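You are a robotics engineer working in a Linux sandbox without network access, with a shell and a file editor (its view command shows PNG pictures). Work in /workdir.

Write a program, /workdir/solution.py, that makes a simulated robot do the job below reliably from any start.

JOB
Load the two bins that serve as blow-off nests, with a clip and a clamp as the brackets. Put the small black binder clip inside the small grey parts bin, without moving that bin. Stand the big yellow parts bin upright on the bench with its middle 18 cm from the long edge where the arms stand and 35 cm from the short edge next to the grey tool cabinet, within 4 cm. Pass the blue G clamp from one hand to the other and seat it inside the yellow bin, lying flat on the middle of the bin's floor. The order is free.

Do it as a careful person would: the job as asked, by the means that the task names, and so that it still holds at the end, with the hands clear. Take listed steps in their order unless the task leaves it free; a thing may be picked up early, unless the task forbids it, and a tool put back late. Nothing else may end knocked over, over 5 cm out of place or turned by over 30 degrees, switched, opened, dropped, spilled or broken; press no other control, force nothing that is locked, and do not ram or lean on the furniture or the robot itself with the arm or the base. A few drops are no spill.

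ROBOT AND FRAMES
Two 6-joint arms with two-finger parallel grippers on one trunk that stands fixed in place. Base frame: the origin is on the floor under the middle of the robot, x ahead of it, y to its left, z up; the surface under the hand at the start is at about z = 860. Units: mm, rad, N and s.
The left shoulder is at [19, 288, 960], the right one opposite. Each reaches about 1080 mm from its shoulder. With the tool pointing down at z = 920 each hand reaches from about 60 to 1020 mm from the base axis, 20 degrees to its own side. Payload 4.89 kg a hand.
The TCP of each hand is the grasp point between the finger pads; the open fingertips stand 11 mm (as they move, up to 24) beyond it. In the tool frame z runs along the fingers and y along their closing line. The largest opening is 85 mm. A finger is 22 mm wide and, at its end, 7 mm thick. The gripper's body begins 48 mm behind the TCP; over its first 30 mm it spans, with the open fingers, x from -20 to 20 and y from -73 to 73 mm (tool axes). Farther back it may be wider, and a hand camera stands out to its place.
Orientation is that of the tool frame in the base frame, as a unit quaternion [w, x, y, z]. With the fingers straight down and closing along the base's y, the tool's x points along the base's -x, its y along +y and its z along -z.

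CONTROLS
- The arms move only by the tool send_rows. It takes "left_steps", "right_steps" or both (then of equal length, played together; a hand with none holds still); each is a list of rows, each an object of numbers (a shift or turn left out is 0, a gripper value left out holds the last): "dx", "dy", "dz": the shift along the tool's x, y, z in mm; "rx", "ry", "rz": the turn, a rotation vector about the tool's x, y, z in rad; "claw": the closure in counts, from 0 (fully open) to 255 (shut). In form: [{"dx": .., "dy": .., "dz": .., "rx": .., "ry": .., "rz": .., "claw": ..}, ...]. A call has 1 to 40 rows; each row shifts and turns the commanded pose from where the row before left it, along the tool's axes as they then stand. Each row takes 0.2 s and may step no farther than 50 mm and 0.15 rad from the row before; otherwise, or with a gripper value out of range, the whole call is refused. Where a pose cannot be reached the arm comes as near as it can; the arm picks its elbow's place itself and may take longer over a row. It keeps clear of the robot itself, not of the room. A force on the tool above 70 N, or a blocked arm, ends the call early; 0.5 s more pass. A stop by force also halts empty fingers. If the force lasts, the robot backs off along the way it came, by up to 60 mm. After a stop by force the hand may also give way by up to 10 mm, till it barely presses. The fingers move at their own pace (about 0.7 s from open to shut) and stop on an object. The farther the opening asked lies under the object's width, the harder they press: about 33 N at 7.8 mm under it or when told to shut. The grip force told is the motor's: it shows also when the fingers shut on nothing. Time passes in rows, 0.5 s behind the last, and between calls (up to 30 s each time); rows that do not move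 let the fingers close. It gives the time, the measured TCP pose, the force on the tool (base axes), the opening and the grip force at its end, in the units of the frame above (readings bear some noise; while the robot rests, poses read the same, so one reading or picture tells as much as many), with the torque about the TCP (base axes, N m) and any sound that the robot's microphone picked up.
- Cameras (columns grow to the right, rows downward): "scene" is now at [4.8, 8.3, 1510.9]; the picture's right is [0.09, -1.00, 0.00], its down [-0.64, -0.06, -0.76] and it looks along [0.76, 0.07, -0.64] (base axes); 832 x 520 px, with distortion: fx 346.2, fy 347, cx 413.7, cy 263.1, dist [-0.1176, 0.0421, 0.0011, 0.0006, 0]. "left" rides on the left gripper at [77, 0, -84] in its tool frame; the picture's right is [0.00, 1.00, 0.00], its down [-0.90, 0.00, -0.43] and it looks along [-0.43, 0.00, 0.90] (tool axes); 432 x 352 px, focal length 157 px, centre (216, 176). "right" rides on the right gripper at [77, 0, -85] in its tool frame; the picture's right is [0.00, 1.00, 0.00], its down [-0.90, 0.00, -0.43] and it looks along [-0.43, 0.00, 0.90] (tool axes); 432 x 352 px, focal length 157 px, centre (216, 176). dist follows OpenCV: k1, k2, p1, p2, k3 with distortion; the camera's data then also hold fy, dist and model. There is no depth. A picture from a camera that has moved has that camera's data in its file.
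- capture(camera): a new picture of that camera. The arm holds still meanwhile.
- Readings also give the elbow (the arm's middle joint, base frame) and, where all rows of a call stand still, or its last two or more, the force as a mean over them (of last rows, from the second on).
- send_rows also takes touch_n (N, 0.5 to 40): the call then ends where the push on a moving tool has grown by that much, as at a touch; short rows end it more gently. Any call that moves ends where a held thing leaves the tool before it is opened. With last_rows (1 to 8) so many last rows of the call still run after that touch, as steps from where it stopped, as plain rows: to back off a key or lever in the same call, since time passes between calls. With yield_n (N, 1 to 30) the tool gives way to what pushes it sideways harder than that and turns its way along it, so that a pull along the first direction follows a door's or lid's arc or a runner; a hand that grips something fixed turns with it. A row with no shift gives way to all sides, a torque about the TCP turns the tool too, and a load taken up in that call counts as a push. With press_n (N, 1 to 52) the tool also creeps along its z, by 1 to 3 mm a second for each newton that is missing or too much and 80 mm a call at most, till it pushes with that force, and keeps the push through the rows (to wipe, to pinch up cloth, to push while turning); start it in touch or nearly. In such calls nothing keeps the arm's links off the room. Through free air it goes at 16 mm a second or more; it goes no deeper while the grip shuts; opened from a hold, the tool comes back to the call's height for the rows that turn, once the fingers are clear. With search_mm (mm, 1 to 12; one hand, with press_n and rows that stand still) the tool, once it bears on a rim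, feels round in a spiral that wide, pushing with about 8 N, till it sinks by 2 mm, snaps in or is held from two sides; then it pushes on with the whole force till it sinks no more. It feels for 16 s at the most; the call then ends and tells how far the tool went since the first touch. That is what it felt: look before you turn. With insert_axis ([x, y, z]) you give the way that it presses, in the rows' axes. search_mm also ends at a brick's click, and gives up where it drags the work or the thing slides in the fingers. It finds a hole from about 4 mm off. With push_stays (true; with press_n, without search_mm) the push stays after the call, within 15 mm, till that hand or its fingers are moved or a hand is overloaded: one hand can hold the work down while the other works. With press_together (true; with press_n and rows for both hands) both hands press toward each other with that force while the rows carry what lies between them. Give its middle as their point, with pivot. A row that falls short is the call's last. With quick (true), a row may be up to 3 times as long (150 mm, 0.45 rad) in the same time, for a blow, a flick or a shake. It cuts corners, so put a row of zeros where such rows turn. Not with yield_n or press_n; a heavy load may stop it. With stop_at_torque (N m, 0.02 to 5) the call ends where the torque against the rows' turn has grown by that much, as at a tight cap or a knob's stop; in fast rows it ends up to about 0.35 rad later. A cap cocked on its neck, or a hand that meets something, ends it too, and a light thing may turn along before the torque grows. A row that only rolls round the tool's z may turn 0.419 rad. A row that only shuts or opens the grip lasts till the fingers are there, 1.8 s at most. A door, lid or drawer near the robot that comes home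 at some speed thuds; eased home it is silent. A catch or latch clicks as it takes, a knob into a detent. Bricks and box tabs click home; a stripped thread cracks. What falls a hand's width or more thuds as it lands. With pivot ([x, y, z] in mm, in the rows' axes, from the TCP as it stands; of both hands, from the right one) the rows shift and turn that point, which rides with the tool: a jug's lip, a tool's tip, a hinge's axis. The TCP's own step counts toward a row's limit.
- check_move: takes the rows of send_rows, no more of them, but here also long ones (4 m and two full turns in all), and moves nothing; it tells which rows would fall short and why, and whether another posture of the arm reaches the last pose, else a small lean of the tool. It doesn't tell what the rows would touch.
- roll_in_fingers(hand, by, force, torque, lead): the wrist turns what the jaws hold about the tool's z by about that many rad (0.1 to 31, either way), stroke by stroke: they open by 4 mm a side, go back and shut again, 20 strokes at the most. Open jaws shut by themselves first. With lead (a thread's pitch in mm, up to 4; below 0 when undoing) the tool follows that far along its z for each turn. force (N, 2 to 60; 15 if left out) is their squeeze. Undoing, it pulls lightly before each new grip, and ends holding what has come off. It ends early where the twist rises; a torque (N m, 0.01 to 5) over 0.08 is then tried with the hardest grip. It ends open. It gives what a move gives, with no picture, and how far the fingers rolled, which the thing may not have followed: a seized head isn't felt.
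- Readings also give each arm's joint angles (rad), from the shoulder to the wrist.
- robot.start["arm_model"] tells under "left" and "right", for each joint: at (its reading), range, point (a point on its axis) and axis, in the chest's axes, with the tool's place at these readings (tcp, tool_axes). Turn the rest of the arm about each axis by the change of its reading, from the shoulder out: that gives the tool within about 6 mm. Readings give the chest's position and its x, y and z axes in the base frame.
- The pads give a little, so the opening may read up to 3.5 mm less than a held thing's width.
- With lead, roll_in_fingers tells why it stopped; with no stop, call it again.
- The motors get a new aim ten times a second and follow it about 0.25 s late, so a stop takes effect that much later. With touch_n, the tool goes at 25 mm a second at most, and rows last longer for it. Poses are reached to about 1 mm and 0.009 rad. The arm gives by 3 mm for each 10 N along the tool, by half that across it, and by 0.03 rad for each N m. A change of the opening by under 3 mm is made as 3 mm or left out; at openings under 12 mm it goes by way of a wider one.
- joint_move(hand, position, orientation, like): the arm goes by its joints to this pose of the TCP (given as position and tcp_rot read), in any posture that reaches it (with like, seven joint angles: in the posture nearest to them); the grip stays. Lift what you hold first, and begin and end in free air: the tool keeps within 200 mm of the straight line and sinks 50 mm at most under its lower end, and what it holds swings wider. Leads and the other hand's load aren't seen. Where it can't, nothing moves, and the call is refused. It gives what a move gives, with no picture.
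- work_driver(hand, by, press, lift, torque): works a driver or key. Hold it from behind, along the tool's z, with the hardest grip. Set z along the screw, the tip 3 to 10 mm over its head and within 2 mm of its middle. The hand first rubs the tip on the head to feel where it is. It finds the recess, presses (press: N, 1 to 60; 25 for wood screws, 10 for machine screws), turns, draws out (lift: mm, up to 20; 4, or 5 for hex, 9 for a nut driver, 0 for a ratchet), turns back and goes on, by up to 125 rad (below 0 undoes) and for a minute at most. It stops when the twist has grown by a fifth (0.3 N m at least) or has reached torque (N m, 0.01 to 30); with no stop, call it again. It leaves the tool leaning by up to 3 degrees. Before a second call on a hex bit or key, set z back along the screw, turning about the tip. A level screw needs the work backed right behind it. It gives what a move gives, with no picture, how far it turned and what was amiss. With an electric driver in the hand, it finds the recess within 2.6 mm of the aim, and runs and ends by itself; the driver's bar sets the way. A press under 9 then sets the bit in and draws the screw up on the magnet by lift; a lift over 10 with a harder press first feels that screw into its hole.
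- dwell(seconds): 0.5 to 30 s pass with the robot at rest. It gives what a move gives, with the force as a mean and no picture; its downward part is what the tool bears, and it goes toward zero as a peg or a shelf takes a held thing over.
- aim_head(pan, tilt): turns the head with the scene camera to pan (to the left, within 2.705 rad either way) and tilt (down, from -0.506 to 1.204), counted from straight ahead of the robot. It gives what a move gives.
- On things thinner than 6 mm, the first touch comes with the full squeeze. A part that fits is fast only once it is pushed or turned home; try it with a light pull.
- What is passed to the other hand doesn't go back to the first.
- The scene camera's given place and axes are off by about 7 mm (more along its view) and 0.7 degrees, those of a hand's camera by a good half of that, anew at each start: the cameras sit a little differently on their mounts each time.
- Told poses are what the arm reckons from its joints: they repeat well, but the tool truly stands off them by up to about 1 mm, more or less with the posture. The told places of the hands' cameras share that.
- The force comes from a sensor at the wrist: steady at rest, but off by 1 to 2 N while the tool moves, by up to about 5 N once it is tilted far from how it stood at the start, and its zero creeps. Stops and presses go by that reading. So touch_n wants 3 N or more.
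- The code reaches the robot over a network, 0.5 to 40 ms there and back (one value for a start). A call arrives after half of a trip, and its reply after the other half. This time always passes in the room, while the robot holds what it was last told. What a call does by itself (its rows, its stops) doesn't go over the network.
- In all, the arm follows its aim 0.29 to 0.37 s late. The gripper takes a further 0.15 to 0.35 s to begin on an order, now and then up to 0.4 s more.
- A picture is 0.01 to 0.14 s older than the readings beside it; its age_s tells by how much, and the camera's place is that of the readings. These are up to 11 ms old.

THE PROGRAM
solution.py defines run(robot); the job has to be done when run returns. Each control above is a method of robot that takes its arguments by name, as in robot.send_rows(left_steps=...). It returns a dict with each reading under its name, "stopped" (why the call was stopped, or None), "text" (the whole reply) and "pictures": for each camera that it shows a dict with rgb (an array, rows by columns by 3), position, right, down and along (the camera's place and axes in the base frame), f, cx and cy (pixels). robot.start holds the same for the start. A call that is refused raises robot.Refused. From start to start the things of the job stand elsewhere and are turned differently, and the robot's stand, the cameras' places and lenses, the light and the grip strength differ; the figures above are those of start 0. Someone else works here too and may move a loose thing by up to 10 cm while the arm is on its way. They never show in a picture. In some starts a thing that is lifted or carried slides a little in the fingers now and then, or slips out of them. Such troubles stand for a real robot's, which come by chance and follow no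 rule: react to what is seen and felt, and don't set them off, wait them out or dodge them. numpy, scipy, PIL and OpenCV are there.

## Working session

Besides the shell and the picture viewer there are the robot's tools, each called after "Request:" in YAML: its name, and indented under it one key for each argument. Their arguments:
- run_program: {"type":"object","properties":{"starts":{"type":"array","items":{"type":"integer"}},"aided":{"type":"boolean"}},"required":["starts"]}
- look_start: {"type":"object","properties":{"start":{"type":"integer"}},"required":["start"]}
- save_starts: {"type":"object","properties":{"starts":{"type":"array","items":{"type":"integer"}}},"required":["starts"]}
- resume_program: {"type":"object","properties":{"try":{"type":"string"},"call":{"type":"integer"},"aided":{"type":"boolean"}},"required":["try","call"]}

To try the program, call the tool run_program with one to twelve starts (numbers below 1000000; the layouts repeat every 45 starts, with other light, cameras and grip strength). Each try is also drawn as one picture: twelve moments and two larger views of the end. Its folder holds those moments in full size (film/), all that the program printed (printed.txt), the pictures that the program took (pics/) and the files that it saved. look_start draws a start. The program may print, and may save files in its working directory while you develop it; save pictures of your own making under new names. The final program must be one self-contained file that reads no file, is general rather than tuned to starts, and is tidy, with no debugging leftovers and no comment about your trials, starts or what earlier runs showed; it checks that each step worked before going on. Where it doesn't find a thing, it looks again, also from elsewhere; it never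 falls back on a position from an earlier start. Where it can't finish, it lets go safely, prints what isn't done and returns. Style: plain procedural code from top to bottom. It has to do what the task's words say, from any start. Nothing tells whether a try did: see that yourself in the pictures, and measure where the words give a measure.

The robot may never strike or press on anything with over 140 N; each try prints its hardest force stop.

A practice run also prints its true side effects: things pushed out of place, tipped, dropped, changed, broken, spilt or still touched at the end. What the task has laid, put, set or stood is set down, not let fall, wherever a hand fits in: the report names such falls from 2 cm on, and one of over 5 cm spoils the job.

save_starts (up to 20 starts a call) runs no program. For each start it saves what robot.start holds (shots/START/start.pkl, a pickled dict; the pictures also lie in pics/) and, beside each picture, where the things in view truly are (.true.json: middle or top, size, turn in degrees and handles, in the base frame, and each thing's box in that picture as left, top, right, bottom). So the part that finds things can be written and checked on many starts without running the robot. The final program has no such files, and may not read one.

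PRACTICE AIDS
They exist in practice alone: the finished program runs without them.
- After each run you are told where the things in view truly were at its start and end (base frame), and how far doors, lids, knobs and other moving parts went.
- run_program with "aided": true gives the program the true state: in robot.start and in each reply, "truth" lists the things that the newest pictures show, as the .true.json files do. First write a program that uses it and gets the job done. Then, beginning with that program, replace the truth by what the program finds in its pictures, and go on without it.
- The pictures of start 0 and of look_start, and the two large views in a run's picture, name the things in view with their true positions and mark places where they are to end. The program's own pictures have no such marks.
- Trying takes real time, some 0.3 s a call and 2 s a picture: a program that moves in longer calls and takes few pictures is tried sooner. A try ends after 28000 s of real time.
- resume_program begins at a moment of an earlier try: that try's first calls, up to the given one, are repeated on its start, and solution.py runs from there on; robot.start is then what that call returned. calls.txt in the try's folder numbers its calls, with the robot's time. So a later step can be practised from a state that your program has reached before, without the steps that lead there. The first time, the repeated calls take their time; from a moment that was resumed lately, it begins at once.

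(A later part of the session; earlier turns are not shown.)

View /workdir/v/a.png

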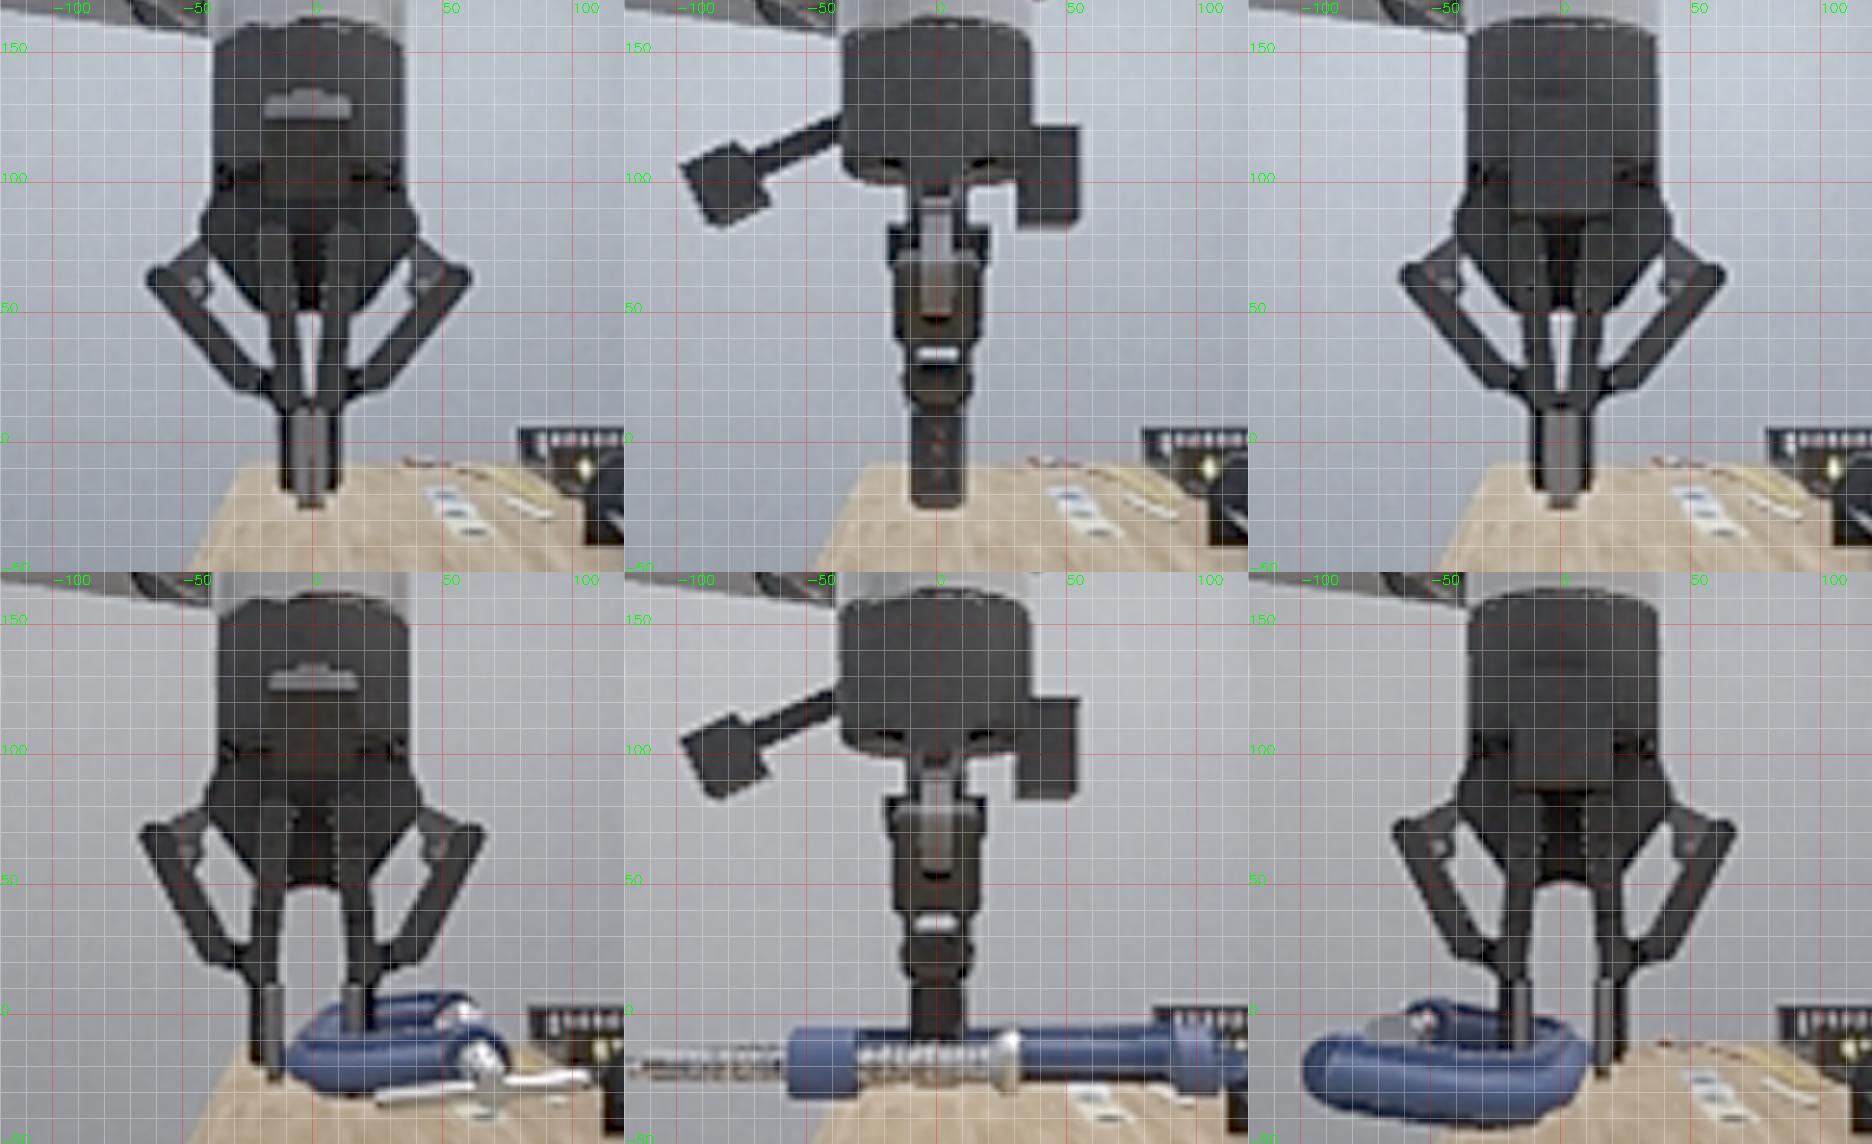

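```bash
cd /workdir; ls; cat base.py; cat geo.py
```

```text
E.pkl
base.py
cal.py
cal2.py
chk.py
geo.py
mont.py
pics
runs
shots
solution.py
start0
tools_list.py
v
import numpy as np, cv2, pickle
from scipy.spatial.transform import Rotation as Rot
S={}
def pose(h):
    r=S['r']; q=r[h+'_tcp_rot']
    return np.array(r[h+'_position'],float), Rot.from_quat([q[1],q[2],q[3],q[0]]).as_matrix()
def down(yaw):
    return Rot.from_euler('z',yaw).as_matrix()@np.diag([-1.,1,-1])
def rows_to(p0,R0,p1,R1,n):
    rv=Rot.from_matrix(R0.T@R1).as_rotvec()/n
    out=[];R=R0
    for i in range(n):
        d=R.T@(p1-p0)/n
        out.append(dict(dx=d[0],dy=d[1],dz=d[2],rx=rv[0],ry=rv[1],rz=rv[2]))
        R=R@Rot.from_rotvec(rv).as_matrix()
    return [{k:float(v) for k,v in r.items()} for r in out]
def move(robot,step=40,claw=None,touch=None,**t):
    n=1;P={}
    for h,(p,R) in t.items():
        p0,R0=pose(h); p=np.array(p,float); P[h]=(p0,R0,p,R)
        n=max(n,int(np.ceil(np.linalg.norm(p-p0)/step)),int(np.ceil(Rot.from_matrix(R0.T@R).magnitude()/0.13)))
    kw={h+'_steps':rows_to(*P[h],n) for h in P}
    if claw is not None:
        for k in kw: kw[k][0]['claw']=claw
    if touch: kw['touch_n']=touch
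    S['r']=robot.send_rows(**kw)
    for h in P:
        p,R=pose(h); print('move',h,np.round(P[h][2]),'err',np.round(p-P[h][2],1),round(Rot.from_matrix(R.T@P[h][3]).magnitude(),4),S['r']['stopped'],S['r'][h+'_wrist_force'],list(S['r'].get('pictures',{})))
    return S['r']
def grip(robot,h,c):
    S['r']=robot.send_rows(**{h+'_steps':[{'claw':c},{},{}]})
    print('grip',h,c,S['r'][h+'_gripper_width'],S['r'][h+'_gripper_force'],S['r'][h+'_wrist_force'],S['r'][h+'_wrist_torque'])
def cap(robot,c,name):
    r=robot.capture(camera=c); S['r']={**S['r'],**r}
    pickle.dump(r,open(name+'.pkl','wb'))
    return r
def quiet(robot,**k):
    import io,contextlib
    with contextlib.redirect_stdout(io.StringIO()): return move(robot,**k)
def thing(robot,name,cam,size=None):
    for t in robot.capture(camera=cam)['truth']:
        if t['name']==name and (size is None or t['size'][0]==size): return t
def frame(t): return np.array(t['centre']),Rot.from_euler('z',t['yaw'],degrees=True).as_matrix()
def E(seq,a): return Rot.from_euler(seq,a,degrees=True).as_matrix()
def claw(w): return int(np.clip(round(254-w/0.338),0,255))
import numpy as np, cv2, json, pickle
def loadpic(path):
    p=json.load(open(path.replace('.png','.json')))
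    for k in ('position','right','down','along','dist'):
        if k in p: p[k]=np.array(p[k],float)
    p['rgb']=cv2.imread(path)[:,:,::-1].copy()
    return p
def project(p,X):
    X=np.asarray(X,float); d=X-p['position']
    z=d@p['along']; x=d@p['right']/z; y=d@p['down']/z
    if 'dist' in p:
        k1,k2,p1,p2,k3=p['dist']; r2=x*x+y*y; g=1+k1*r2+k2*r2*r2+k3*r2**3
        x,y=x*g+2*p1*x*y+p2*(r2+2*x*x), y*g+p1*(r2+2*y*y)+2*p2*x*y
    return np.stack([p['f']*x+p['cx'],p.get('fy',p['f'])*y+p['cy']],-1)
def ray(p,uv):
    uv=np.asarray(uv,float).reshape(-1,1,2)
    K=np.array([[p['f'],0,p['cx']],[0,p.get('fy',p['f']),p['cy']],[0,0,1]])
    n=cv2.undistortPointsIter(uv,K,np.array(p.get('dist',np.zeros(5))),None,None,(3,30,1e-6)).reshape(-1,2)
    return n[:,:1]*p['right']+n[:,1:]*p['down']+p['along']
def onplane(p,uv,z):
    d=ray(p,uv); return p['position']+d*((z-p['position'][2])/d[:,2])[:,None]
def tri(obs):
    A=np.zeros((3,3));b=np.zeros(3)
    for p,uv in obs:
        d=ray(p,uv)[0];d/=np.linalg.norm(d);M=np.eye(3)-np.outer(d,d);A+=M;b+=M@p['position']
    return np.linalg.solve(A,b)
def ortho(p,o,ex,ey,xr,yr,s=4,grid=10,gamma=1):
    xs=np.arange(xr[0],xr[1],1/s);ys=np.arange(yr[1],yr[0],-1/s)
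    X=np.array(o,float)+xs[None,:,None]*np.array(ex)+ys[:,None,None]*np.array(ey)
    uv=project(p,X).astype(np.float32)
    im=cv2.remap(p['rgb'][:,:,::-1],uv[...,0],uv[...,1],cv2.INTER_CUBIC)
    im=(255*(im/255.)**gamma).astype('uint8')
    if grid:
        g=im.copy()
        for x in range(int(np.ceil(xr[0]/grid))*grid,xr[1],grid):
            cv2.line(g,(int((x-xr[0])*s),0),(int((x-xr[0])*s),9999),(0,0,255) if x%(5*grid)==0 else (255,255,255),1)
        for y in range(int(np.ceil(yr[0]/grid))*grid,yr[1],grid):
            cv2.line(g,(0,int((yr[1]-y)*s)),(9999,int((yr[1]-y)*s)),(0,0,255) if y%(5*grid)==0 else (255,255,255),1)
        im=cv2.addWeighted(im,.7,g,.3,0)
        for x in range(int(np.ceil(xr[0]/grid/5))*grid*5,xr[1],grid*5): cv2.putText(im,str(x),(int((x-xr[0])*s),12),0,.45,(0,255,0))
        for y in range(int(np.ceil(yr[0]/grid/5))*grid*5,yr[1],grid*5): cv2.putText(im,str(y),(0,int((yr[1]-y)*s)),0,.45,(0,255,0))
    return im
def axes(deg):
    a=np.radians(deg);return np.array([np.cos(a),np.sin(a),0]),np.array([-np.sin(a),np.cos(a),0])
```

```bash
cd /workdir; cat cal.py; cat cal2.py; cat mont.py; cat tools_list.py
```

```text
import numpy as np, cv2, pickle, glob, time
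from scipy.spatial.transform import Rotation as Rot
from scipy.optimize import least_squares
from geo import *
BENCH=860.
def remount(p,e):
    A=np.array([p['right'],p['down'],p['along']]).T
    B=A@Rot.from_rotvec(e[3:]).as_matrix()
    return {**p,'position':p['position']+A@e[:3],'right':B[:,0],'down':B[:,1],'along':B[:,2]}
def topview(p,x0,y0,nx,ny,res,z=BENCH):
    X=np.stack(np.broadcast_arrays(x0+res*np.arange(nx)[:,None],y0+res*np.arange(ny)[None,:],z),-1)
    uv=project(p,X).astype(np.float32)
    h,w=p['rgb'].shape[:2]
    ok=(uv[...,0]>2)&(uv[...,0]<w-3)&(uv[...,1]>2)&(uv[...,1]<h-3)&((X-p['position'])@p['along']>0)
    return cv2.remap(p['rgb'],uv[...,0],uv[...,1],cv2.INTER_CUBIC),ok,uv
def woodmask(rgb):
    f=cv2.GaussianBlur(rgb.astype(np.float32),(0,0),1.0)
    r,g,b=f[...,0],f[...,1],f[...,2]
    return (r>b*1.12)&(r>35)&(b>0.36*r)
def calibrate(pics,x0,y0,verbose=False):
    e=np.zeros(6); res=1.5; n=400
    for reach in (16,5,3):
        V=[]
        for p in pics:
            q=remount(p,e)
            im,ok,uv=topview(q,x0,y0,n,n,res)
            wood=ok&woodmask(im)
            g=np.log(im.astype(np.float32).sum(2)+10)
            w=wood.astype(np.float32)
            g=cv2.GaussianBlur(g,(0,0),1.0)-cv2.GaussianBlur(g*w,(0,0),5)/(cv2.GaussianBlur(w,(0,0),5)+1e-3)
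            wood=cv2.erode(wood.astype(np.uint8),np.ones((7,7)))>0
            V.append((q,g*wood,wood))
        M=[];h=16
        for a in range(len(V)):
            for b in range(a+1,len(V)):
                both=V[a][2]&V[b][2]; A=[];B=[];W=[]
                for i in range(h+reach,n-h-reach,h):
                    for j in range(h+reach,n-h-reach,h):
                        if not both[i-h:i+h+1,j-h:j+h+1].all(): continue
                        c=cv2.matchTemplate(V[b][1][i-h-reach:i+h+reach+1,j-h-reach:j+h+reach+1],V[a][1][i-h:i+h+1,j-h:j+h+1],cv2.TM_CCOEFF_NORMED)
                        u,v=np.unravel_index(c.argmax(),c.shape)
                        if c[u,v]<0.7 or not(0<u<2*reach and 0<v<2*reach): continue
                        k=c[u-1:u+2,v-1:v+2]
                        gr=np.array([k[2,1]-k[0,1],k[1,2]-k[1,0]])/2
                        xy=(k[2,2]+k[0,0]-k[0,2]-k[2,0])/4
                        H=-np.array([[k[2,1]+k[0,1]-2*k[1,1],xy],[xy,k[1,2]+k[1,0]-2*k[1,1]]])
                        if np.linalg.eigvalsh(H)[0]<=1e-4: continue
                        d=np.clip(np.linalg.solve(H,gr),-1,1)+[u-reach,v-reach]
                        A.append([x0+res*i,y0+res*j,BENCH]);B.append([x0+res*(i+d[0]),y0+res*(j+d[1]),BENCH]);W.append(np.linalg.cholesky(H/np.trace(H)).T)
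                if A: M.append((a,b,project(V[a][0],A),project(V[b][0],B),np.array(W)))
        def f(e):
            Q=[remount(p,e) for p in pics]
            r=[np.einsum('nij,nj->ni',W,(onplane(Q[a],ua,BENCH)-onplane(Q[b],ub,BENCH))[:,:2]).ravel() for a,b,ua,ub,W in M]
            return np.concatenate(r+[e[:3]/5,e[3:]/0.008])
        for sc in (4,1):
            s=least_squares(f,e,loss='cauchy',f_scale=sc,x_scale=[1,1,1,.003,.003,.003]); e=s.x
        if verbose: print('  ',sum(len(m[2]) for m in M),np.round(e[:3],1),np.round(np.degrees(e[3:]),2),round(np.median(abs(s.fun)),2),round(np.percentile(abs(s.fun),90),2))
    return e
if __name__=='__main__':
    E={}
    for s in (0,1,2,3,5,6,7,8,13,15,18,26):
        T,D=pickle.load(open(f'runs/004_start{s}/D.pkl','rb'))
        for h,y0 in (('left',50),('right',-350)):
            t=time.time();print(s,h,end='')
            import io,contextlib
            b=io.StringIO()
            with contextlib.redirect_stdout(b): E[s,h]=calibrate([p for p in D if p['name']==h],270,y0,True)
            L=b.getvalue().splitlines();print(L[0],L[-1],round(time.time()-t,1))
    pickle.dump(E,open('E.pkl','wb'))
import numpy as np, cv2, pickle, glob, time
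from scipy.spatial.transform import Rotation as Rot
from scipy.optimize import least_squares
from geo import *
BENCH=860.
def remount(p,e):
    A=np.array([p['right'],p['down'],p['along']]).T
    B=A@Rot.from_rotvec(e[3:6]).as_matrix()
    return {**p,'position':p['position']+A@e[:3],'right':B[:,0],'down':B[:,1],'along':B[:,2],'f':p['f']*(1+e[6]),'cx':p['cx']+e[7],'cy':p['cy']+e[8],'dist':np.array([e[9],0,0,0,0])}
def topview(p,x0,y0,nx,ny,res,z=BENCH):
    X=np.stack(np.broadcast_arrays(x0+res*np.arange(nx)[:,None],y0+res*np.arange(ny)[None,:],z),-1)
    uv=project(p,X).astype(np.float32)
    h,w=p['rgb'].shape[:2]
    ok=(uv[...,0]>2)&(uv[...,0]<w-3)&(uv[...,1]>2)&(uv[...,1]<h-3)&((X-p['position'])@p['along']>0)
    return cv2.remap(p['rgb'],uv[...,0],uv[...,1],cv2.INTER_CUBIC),ok,uv
def woodmask(rgb):
    f=cv2.GaussianBlur(rgb.astype(np.float32),(0,0),1.0)
    r,g,b=f[...,0],f[...,1],f[...,2]
    return (r>b*1.12)&(r>35)&(b>0.36*r)
def calibrate(pics,x0,y0,verbose=False):
    e=np.zeros(10); res=1.5; n=400
    for reach in (16,5,3):
        V=[]
        for p in pics:
            q=remount(p,e)
            im,ok,uv=topview(q,x0,y0,n,n,res)
            wood=ok&woodmask(im)
            g=np.log(im.astype(np.float32).sum(2)+10)
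            w=wood.astype(np.float32)
            g=cv2.GaussianBlur(g,(0,0),1.0)-cv2.GaussianBlur(g*w,(0,0),5)/(cv2.GaussianBlur(w,(0,0),5)+1e-3)
            wood=cv2.erode(wood.astype(np.uint8),np.ones((7,7)))>0
            V.append((q,g*wood,wood))
        M=[];h=16
        for a in range(len(V)):
            for b in range(a+1,len(V)):
                both=V[a][2]&V[b][2]; A=[];B=[];W=[]
                for i in range(h+reach,n-h-reach,h):
                    for j in range(h+reach,n-h-reach,h):
                        if not both[i-h:i+h+1,j-h:j+h+1].all(): continue
                        c=cv2.matchTemplate(V[b][1][i-h-reach:i+h+reach+1,j-h-reach:j+h+reach+1],V[a][1][i-h:i+h+1,j-h:j+h+1],cv2.TM_CCOEFF_NORMED)
                        u,v=np.unravel_index(c.argmax(),c.shape)
                        if c[u,v]<0.7 or not(0<u<2*reach and 0<v<2*reach): continue
                        k=c[u-1:u+2,v-1:v+2]
                        gr=np.array([k[2,1]-k[0,1],k[1,2]-k[1,0]])/2
                        xy=(k[2,2]+k[0,0]-k[0,2]-k[2,0])/4
                        H=-np.array([[k[2,1]+k[0,1]-2*k[1,1],xy],[xy,k[1,2]+k[1,0]-2*k[1,1]]])
                        if np.linalg.eigvalsh(H)[0]<=1e-4: continue
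                        d=np.clip(np.linalg.solve(H,gr),-1,1)+[u-reach,v-reach]
                        A.append([x0+res*i,y0+res*j,BENCH]);B.append([x0+res*(i+d[0]),y0+res*(j+d[1]),BENCH]);W.append(np.linalg.cholesky(H/np.trace(H)).T)
                if A: M.append((a,b,project(V[a][0],A),project(V[b][0],B),np.array(W)))
        def f(e):
            Q=[remount(p,e) for p in pics]
            r=[np.einsum('nij,nj->ni',W,(onplane(Q[a],ua,BENCH)-onplane(Q[b],ub,BENCH))[:,:2]).ravel() for a,b,ua,ub,W in M]
            return np.concatenate(r+[e[:3]/5,e[3:6]/0.008,e[6:7]/0.02,e[7:9]/2,e[9:]/0.02])
        for sc in (4,1):
            s=least_squares(f,e,loss='cauchy',f_scale=sc,x_scale=[1,1,1,.003,.003,.003,.003,.5,.5,.003]); e=s.x
        if verbose: print('  ',sum(len(m[2]) for m in M),np.round(e[:3],1),np.round(np.degrees(e[3:6]),2),np.round(e[6:]*[100,1,1,100],1),round(np.median(abs(s.fun)),2),round(np.percentile(abs(s.fun),90),2))
    return e
if __name__=='__main__':
    E={}
    for s in (0,1,2,3,5,6,7,8,13,15,18,26):
        T,D=pickle.load(open(f'runs/004_start{s}/D.pkl','rb'))
        for h,y0 in (('left',50),('right',-350)):
            t=time.time();print(s,h,end='')
            import io,contextlib
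            b=io.StringIO()
            with contextlib.redirect_stdout(b): E[s,h]=calibrate([p for p in D if p['name']==h],270,y0,True)
            L=b.getvalue().splitlines();print(L[-1],round(time.time()-t,1))
    pickle.dump(E,open('E.pkl','wb'))
import sys,cv2,numpy as np
def mont(files,out,cols=2,scale=1.0):
    ims=[cv2.imread(f) if isinstance(f,str) else f for f in files]
    if scale!=1: ims=[cv2.resize(i,None,fx=scale,fy=scale,interpolation=cv2.INTER_CUBIC if scale>1 else cv2.INTER_AREA) for i in ims]
    h=max(i.shape[0] for i in ims);w=max(i.shape[1] for i in ims)
    rows=(len(ims)+cols-1)//cols
    M=np.zeros((rows*h,cols*w,3),np.uint8)
    for k,i in enumerate(ims):
        M[k//cols*h:k//cols*h+i.shape[0],k%cols*w:k%cols*w+i.shape[1]]=i
    cv2.imwrite(out,M)
if __name__=='__main__':
    mont(sys.argv[4:],sys.argv[1],int(sys.argv[2]),float(sys.argv[3]))
import json,glob,pickle,os
for s in sorted(int(d) for d in os.listdir('shots')):
    if not os.path.exists(f'shots/{s}/start.pkl'): continue
    T={}
    for c in ['scene','left','right']:
        for t in json.load(open(f'shots/{s}/pics/000_{c}.true.json'))['things']:
            T[(t['name'],tuple(t.get('size',[])))]=t
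    st=pickle.load(open(f'shots/{s}/start.pkl','rb'))
    print('---',s,st['left_position'],st['right_position'],st['head pan, tilt'],st['chest position'])
    for k,t in T.items():
        if 'disc' in k[0] and 'scoring' not in k[0]: continue
        print('  ',t['name'],t.get('centre',t.get('top')),t.get('size'),t.get('yaw'),t.get('tilt'),t.get('foot_top_z'))
```

View /workdir/start0/pics/000_scene.png

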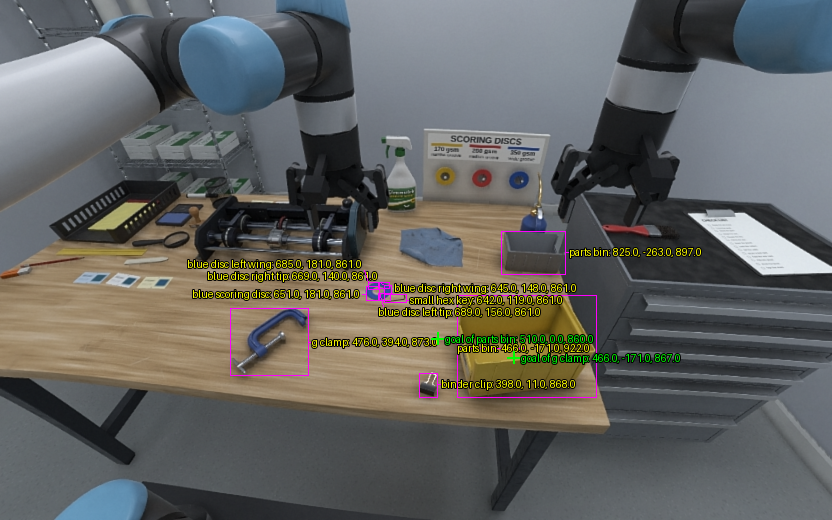

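```bash
cd /workdir; ls runs/003_start0/pics | head -50; python3 mont.py v/m1.png 3 1.2 runs/003_start0/pics/{002_left,006_left,009_left,003_right,007_right,010_right,015_left,016_right,019_right}.png; cat shots/0/pics/000_scene.true.json | head -c 3000
```

```text
000_left.json
000_left.png
000_right.json
000_right.png
000_scene.json
000_scene.png
002_left.json
002_left.png
003_right.json
003_right.png
006_left.json
006_left.png
007_right.json
007_right.png
009_left.json
009_left.png
010_right.json
010_right.png
015_left.json
015_left.png
016_right.json
016_right.png
019_right.json
019_right.png
024_scene.json
024_scene.png
027_scene.json
027_scene.png
{"time_s": 0.0, "things": [{"name": "binder clip", "centre": [398.0, 11.0, 868.0], "size": [32.0, 53.0, 17.0], "yaw": -105.0, "tilt": 0, "foot_top_z": [860.0, 877.0], "box": [419, 373, 437, 397]}, {"name": "parts bin", "centre": [825.0, -263.0, 897.0], "size": [100.0, 160.0, 75.0], "yaw": 0.0, "tilt": 0, "foot_top_z": [860.0, 935.0], "handles": [[825.0, -340.0, 897.0]], "box": [501, 231, 565, 274]}, {"name": "parts bin", "centre": [466.0, -171.0, 922.0], "size": [150.0, 235.0, 125.0], "yaw": -169.0, "tilt": 0, "foot_top_z": [860.0, 985.0], "handles": [[445.0, -59.0, 925.0]], "box": [457, 295, 596, 397]}, {"name": "workbench front strip", "top": [460.0, 500.0, 860.0], "size": [1600.0, 240.0], "yaw": -90.0}, {"name": "g clamp", "centre": [476.0, 394.0, 873.0], "size": [194.0, 99.0, 27.0], "yaw": -35.0, "tilt": 0, "foot_top_z": [860.0, 887.0], "handles": [[518.0, 411.0, 870.0]], "box": [230, 308, 308, 375]}, {"name": "small hex key", "centre": [642.0, 119.0, 861.0], "size": [57.0, 20.0, 3.0], "yaw": -75.0, "tilt": 0, "foot_top_z": [860.0, 862.0], "box": [384, 294, 406, 302]}, {"name": "blue disc right wing", "centre": [645.0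, 148.0, 861.0], "moves": "turns", "axis": [0.0, 0.0, -1.0], "pivot": [648.0, 162.0, 861.0], "now": -0.0, "shut_open": [0.0, 50.0], "box": [378, 293, 390, 300]}, {"name": "blue scoring disc", "centre": [651.0, 181.0, 861.0], "size": [26.0, 60.0, 2.0], "yaw": -50.0, "tilt": 0, "foot_top_z": [860.0, 862.0], "box": [366, 286, 379, 300]}, {"name": "blue disc right tip", "centre": [669.0, 140.0, 861.0], "moves": "turns", "axis": [0.0, 0.0, -1.0], "pivot": [659.0, 149.0, 861.0], "now": -0.0, "shut_open": [0.0, 50.0], "box": [384, 285, 391, 294]}, {"name": "blue disc left wing", "centre": [685.0, 181.0, 861.0], "moves": "turns", "axis": [0.0, 0.0, 1.0], "pivot": [671.0, 181.0, 861.0], "now": -0.0, "shut_open": [0.0, 50.0], "box": [368, 282, 379, 289]}, {"name": "blue disc left tip", "centre": [689.0, 156.0, 861.0], "moves": "turns", "axis": [0.0, 0.0, 1.0], "pivot": [682.0, 168.0, 861.0], "now": -0.0, "shut_open": [0.0, 50.0], "box": [378, 282, 389, 288]}]}
```

View /workdir/v/m1.png

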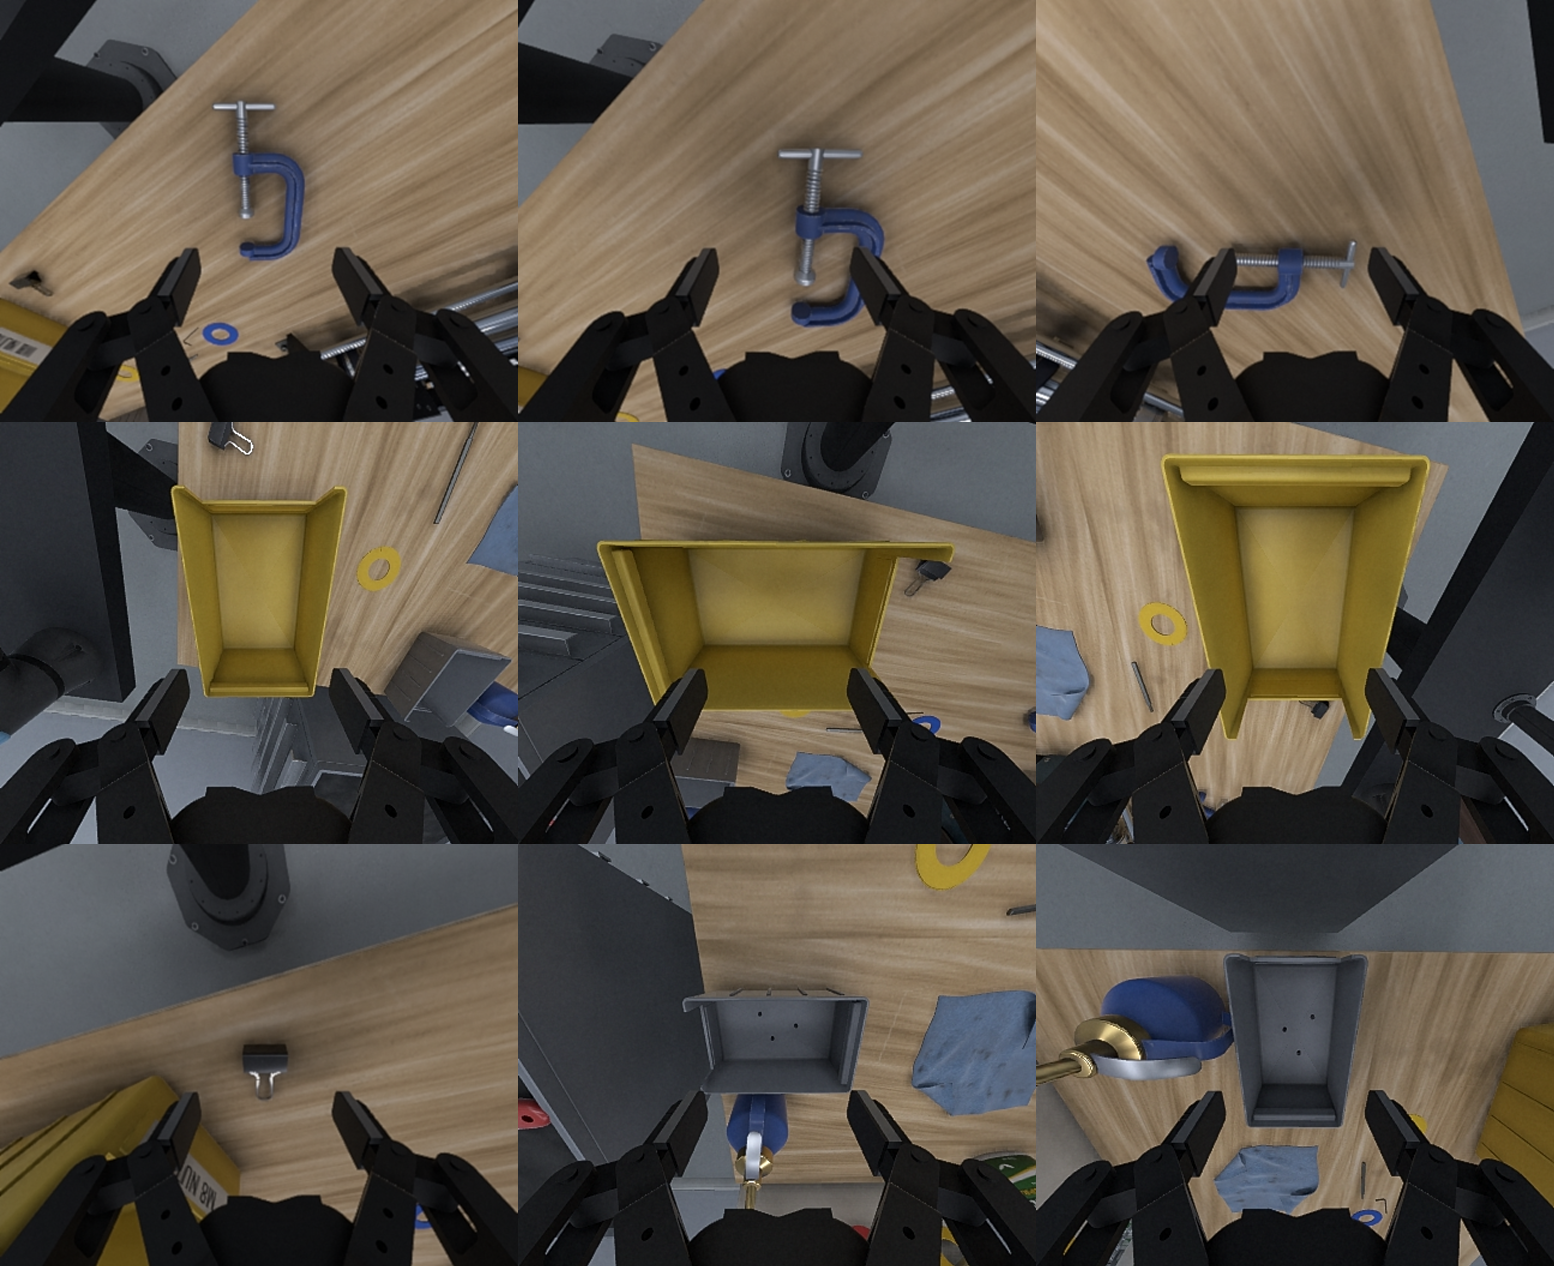

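```bash
cd /workdir
cat > clear.py <<'E'
import numpy as np
from scipy.spatial.transform import Rotation as Rot
from scipy.spatial import cKDTree
def E(s,a): return Rot.from_euler(s,a,degrees=True).as_matrix()
DOWN=np.diag([-1.,1,-1])
def tip(w): return 11+np.sqrt(57.5**2-(37-(85.3-w)/2)**2)-44
def box(x0,x1,y0,y1,z0,z1,s=3):
    g=np.stack(np.meshgrid(*[np.linspace(a,b,int(abs(b-a)/s)+2) for a,b in((x0,x1),(y0,y1),(z0,z1))],indexing='ij'),-1)
    return g.reshape(-1,3)
def grip(w):
    t=tip(w);P={}
    kn=62+11*min(1,(w/60))**.8
    for s in(1,-1):
        P['pad%d'%s]=box(-11,11,s*w/2,s*(w/2+7),t,t-38,1.5)
        L=[]
        for k in np.linspace(0,1,20):
            z=(t-44)*(1-k)+(-68)*k; yo=(w/2+30)*(1-k)+kn*k; yi=(w/2)*(1-k)+8*k
            L.append(box(-14-6*min(1,2*k),14+6*min(1,2*k),s*yi,s*yo,z,z))
        L.append(box(-14,14,s*w/2,s*(w/2+20),t-34,t-44))
        L.append(box(-20,20,0,s*kn,-68,-78))
        P['link%d'%s]=np.vstack(L)
    b=box(-38,38,-42,42,-78,-200);P['body']=b[(b[:,0]/38)**2+(b[:,1]/42)**2<1.1]
    P['cam']=np.vstack([box(65,104,-17,17,-80,-115),box(35,65,-17,17,-95,-120)])
    P['box2']=box(-56,-35,-16,16,-82,-122)
    return P
def place(P,p,R): return {k:v@R.T+p for k,v in P.items()}
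def left(a,x=-3,w=75,cam=0,y=12):
    R=E('y',-a)@E('z',cam)@DOWN
    t=np.array([x+6.6,y,11*np.sin(np.radians(a))+1]); return place(grip(w),t-tip(w)*R[:,2],R)
def right(b,roll,x=28,d=11,w=21.5,cam=180):
    R=E('x',roll)@E('y',b)@E('z',cam)@DOWN
    return place(grip(w),np.array([x,39,10.7])-(tip(21.5)-d)*R[:,2],R)
def dist(A,B,n=3):
    o=[]
    for kb,vb in B.items():
        T=cKDTree(vb)
        for ka,va in A.items(): o.append((round(T.query(va,distance_upper_bound=60)[0].min(),1),ka,kb))
    return [(float(a),b,c) for a,b,c in sorted(o)[:n]]
if __name__=='__main__':
    for a in (30,35,40):
        L=left(a); print('lean',a,'lowest',{k:round(float(v[:,2].min()),1) for k,v in L.items() if k in('cam','link1','box2')})
        for b,roll in((5,12),(10,12),(10,0)):
            print('  ',b,roll,dist(L,right(b,roll,w=40),4))
    # in bin: clamp frame, anvil toward open front
    for b,tilt,off in((10,20,-7),(10,22,-6),(5,20,-7),(10,18,-10)):
        P=right(b,tilt,w=32);o={}
        for k,v in P.items():
            v=v+[0,off,2.5+6]
            m=(v[:,2]<125)&(abs(v[:,0])<117)
            side=(68.5+4.3*v[m,2]/125-abs(v[m,1])).min() if m.any() else 99
            m=(v[:,0]>108)&(v[:,0]<122)
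            fr=(v[m,2]-69).min() if m.any() else 99
            m=(v[:,0]>108)&(v[:,0]<122)&(v[:,2]<125)
            wing=(61-abs(v[m,1])).min() if m.any() else 99
            o[k]=(round(float(side)),round(float(fr)),round(float(wing)),round(float(v[:,2].min())))
        print(b,tilt,off,o)
E
python3 clear.py; python3 tools_list.py | grep -c "parts bin"; python3 tools_list.py | grep "parts bin\|clip\|clamp" | awk '{print $(NF-2)}' | sort | uniq -c
```

```text
lean 30 lowest {'link1': 28.9, 'cam': 36.7, 'box2': 107.9}
   5 12 [(0.3, 'body', 'box2'), (0.3, 'box2', 'box2'), (0.6, 'box2', 'body'), (4.5, 'pad1', 'pad-1')]
   10 12 [(0.2, 'box2', 'box2'), (0.8, 'body', 'box2'), (4.2, 'pad1', 'pad-1'), (5.0, 'box2', 'body')]
   10 0 [(0.8, 'box2', 'box2'), (3.9, 'body', 'box2'), (4.7, 'pad1', 'pad-1'), (4.9, 'box2', 'body')]
lean 35 lowest {'link1': 27.1, 'cam': 25.4, 'box2': 106.7}
   5 12 [(0.1, 'box2', 'box2'), (1.0, 'body', 'box2'), (4.8, 'pad1', 'pad-1'), (5.6, 'box2', 'body')]
   10 12 [(0.8, 'box2', 'box2'), (4.6, 'pad1', 'pad-1'), (8.7, 'body', 'box2'), (14.4, 'box2', 'body')]
   10 0 [(0.9, 'box2', 'box2'), (5.3, 'pad1', 'pad-1'), (11.7, 'body', 'box2'), (14.4, 'box2', 'body')]
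lean 40 lowest {'link1': 25.1, 'cam': 13.9, 'box2': 104.8}
   5 12 [(0.9, 'box2', 'box2'), (5.3, 'pad1', 'pad-1'), (7.7, 'body', 'box2'), (15.0, 'box2', 'body')]
   10 12 [(5.2, 'pad1', 'pad-1'), (5.9, 'box2', 'box2'), (17.1, 'body', 'box2'), (21.3, 'pad-1', 'link1')]
   10 0 [(5.8, 'box2', 'box2'), (6.1, 'pad1', 'pad-1'), (19.4, 'pad1', 'link-1'), (19.5, 'body', 'box2')]
10 20 -7 {'pad1': (47, 99, 99, 0), 'link1': (7, 99, 99, 27), 'pad-1': (11, 99, 99, 13), 'link-1': (2, 99, 99, 44), 'body': (22, 99, 99, 87), 'cam': (48, 18, 37, 83), 'box2': (49, 99, 99, 108)}
10 22 -6 {'pad1': (46, 99, 99, -1), 'link1': (6, 99, 99, 25), 'pad-1': (10, 99, 99, 14), 'link-1': (5, 99, 99, 45), 'body': (18, 99, 99, 85), 'cam': (45, 16, 33, 81), 'box2': (46, 99, 99, 106)}
5 20 -7 {'pad1': (48, 99, 99, 1), 'link1': (7, 99, 99, 28), 'pad-1': (12, 99, 99, 14), 'link-1': (3, 99, 99, 46), 'body': (22, 99, 99, 89), 'cam': (48, 25, 36, 92), 'box2': (49, 99, 99, 106)}
10 18 -10 {'pad1': (51, 99, 99, 1), 'link1': (6, 99, 99, 28), 'pad-1': (14, 99, 99, 13), 'link-1': (2, 99, 99, 44), 'body': (23, 99, 99, 90), 'cam': (50, 19, 38, 84), 'box2': (51, 99, 99, 109)}
58
    116 0
```

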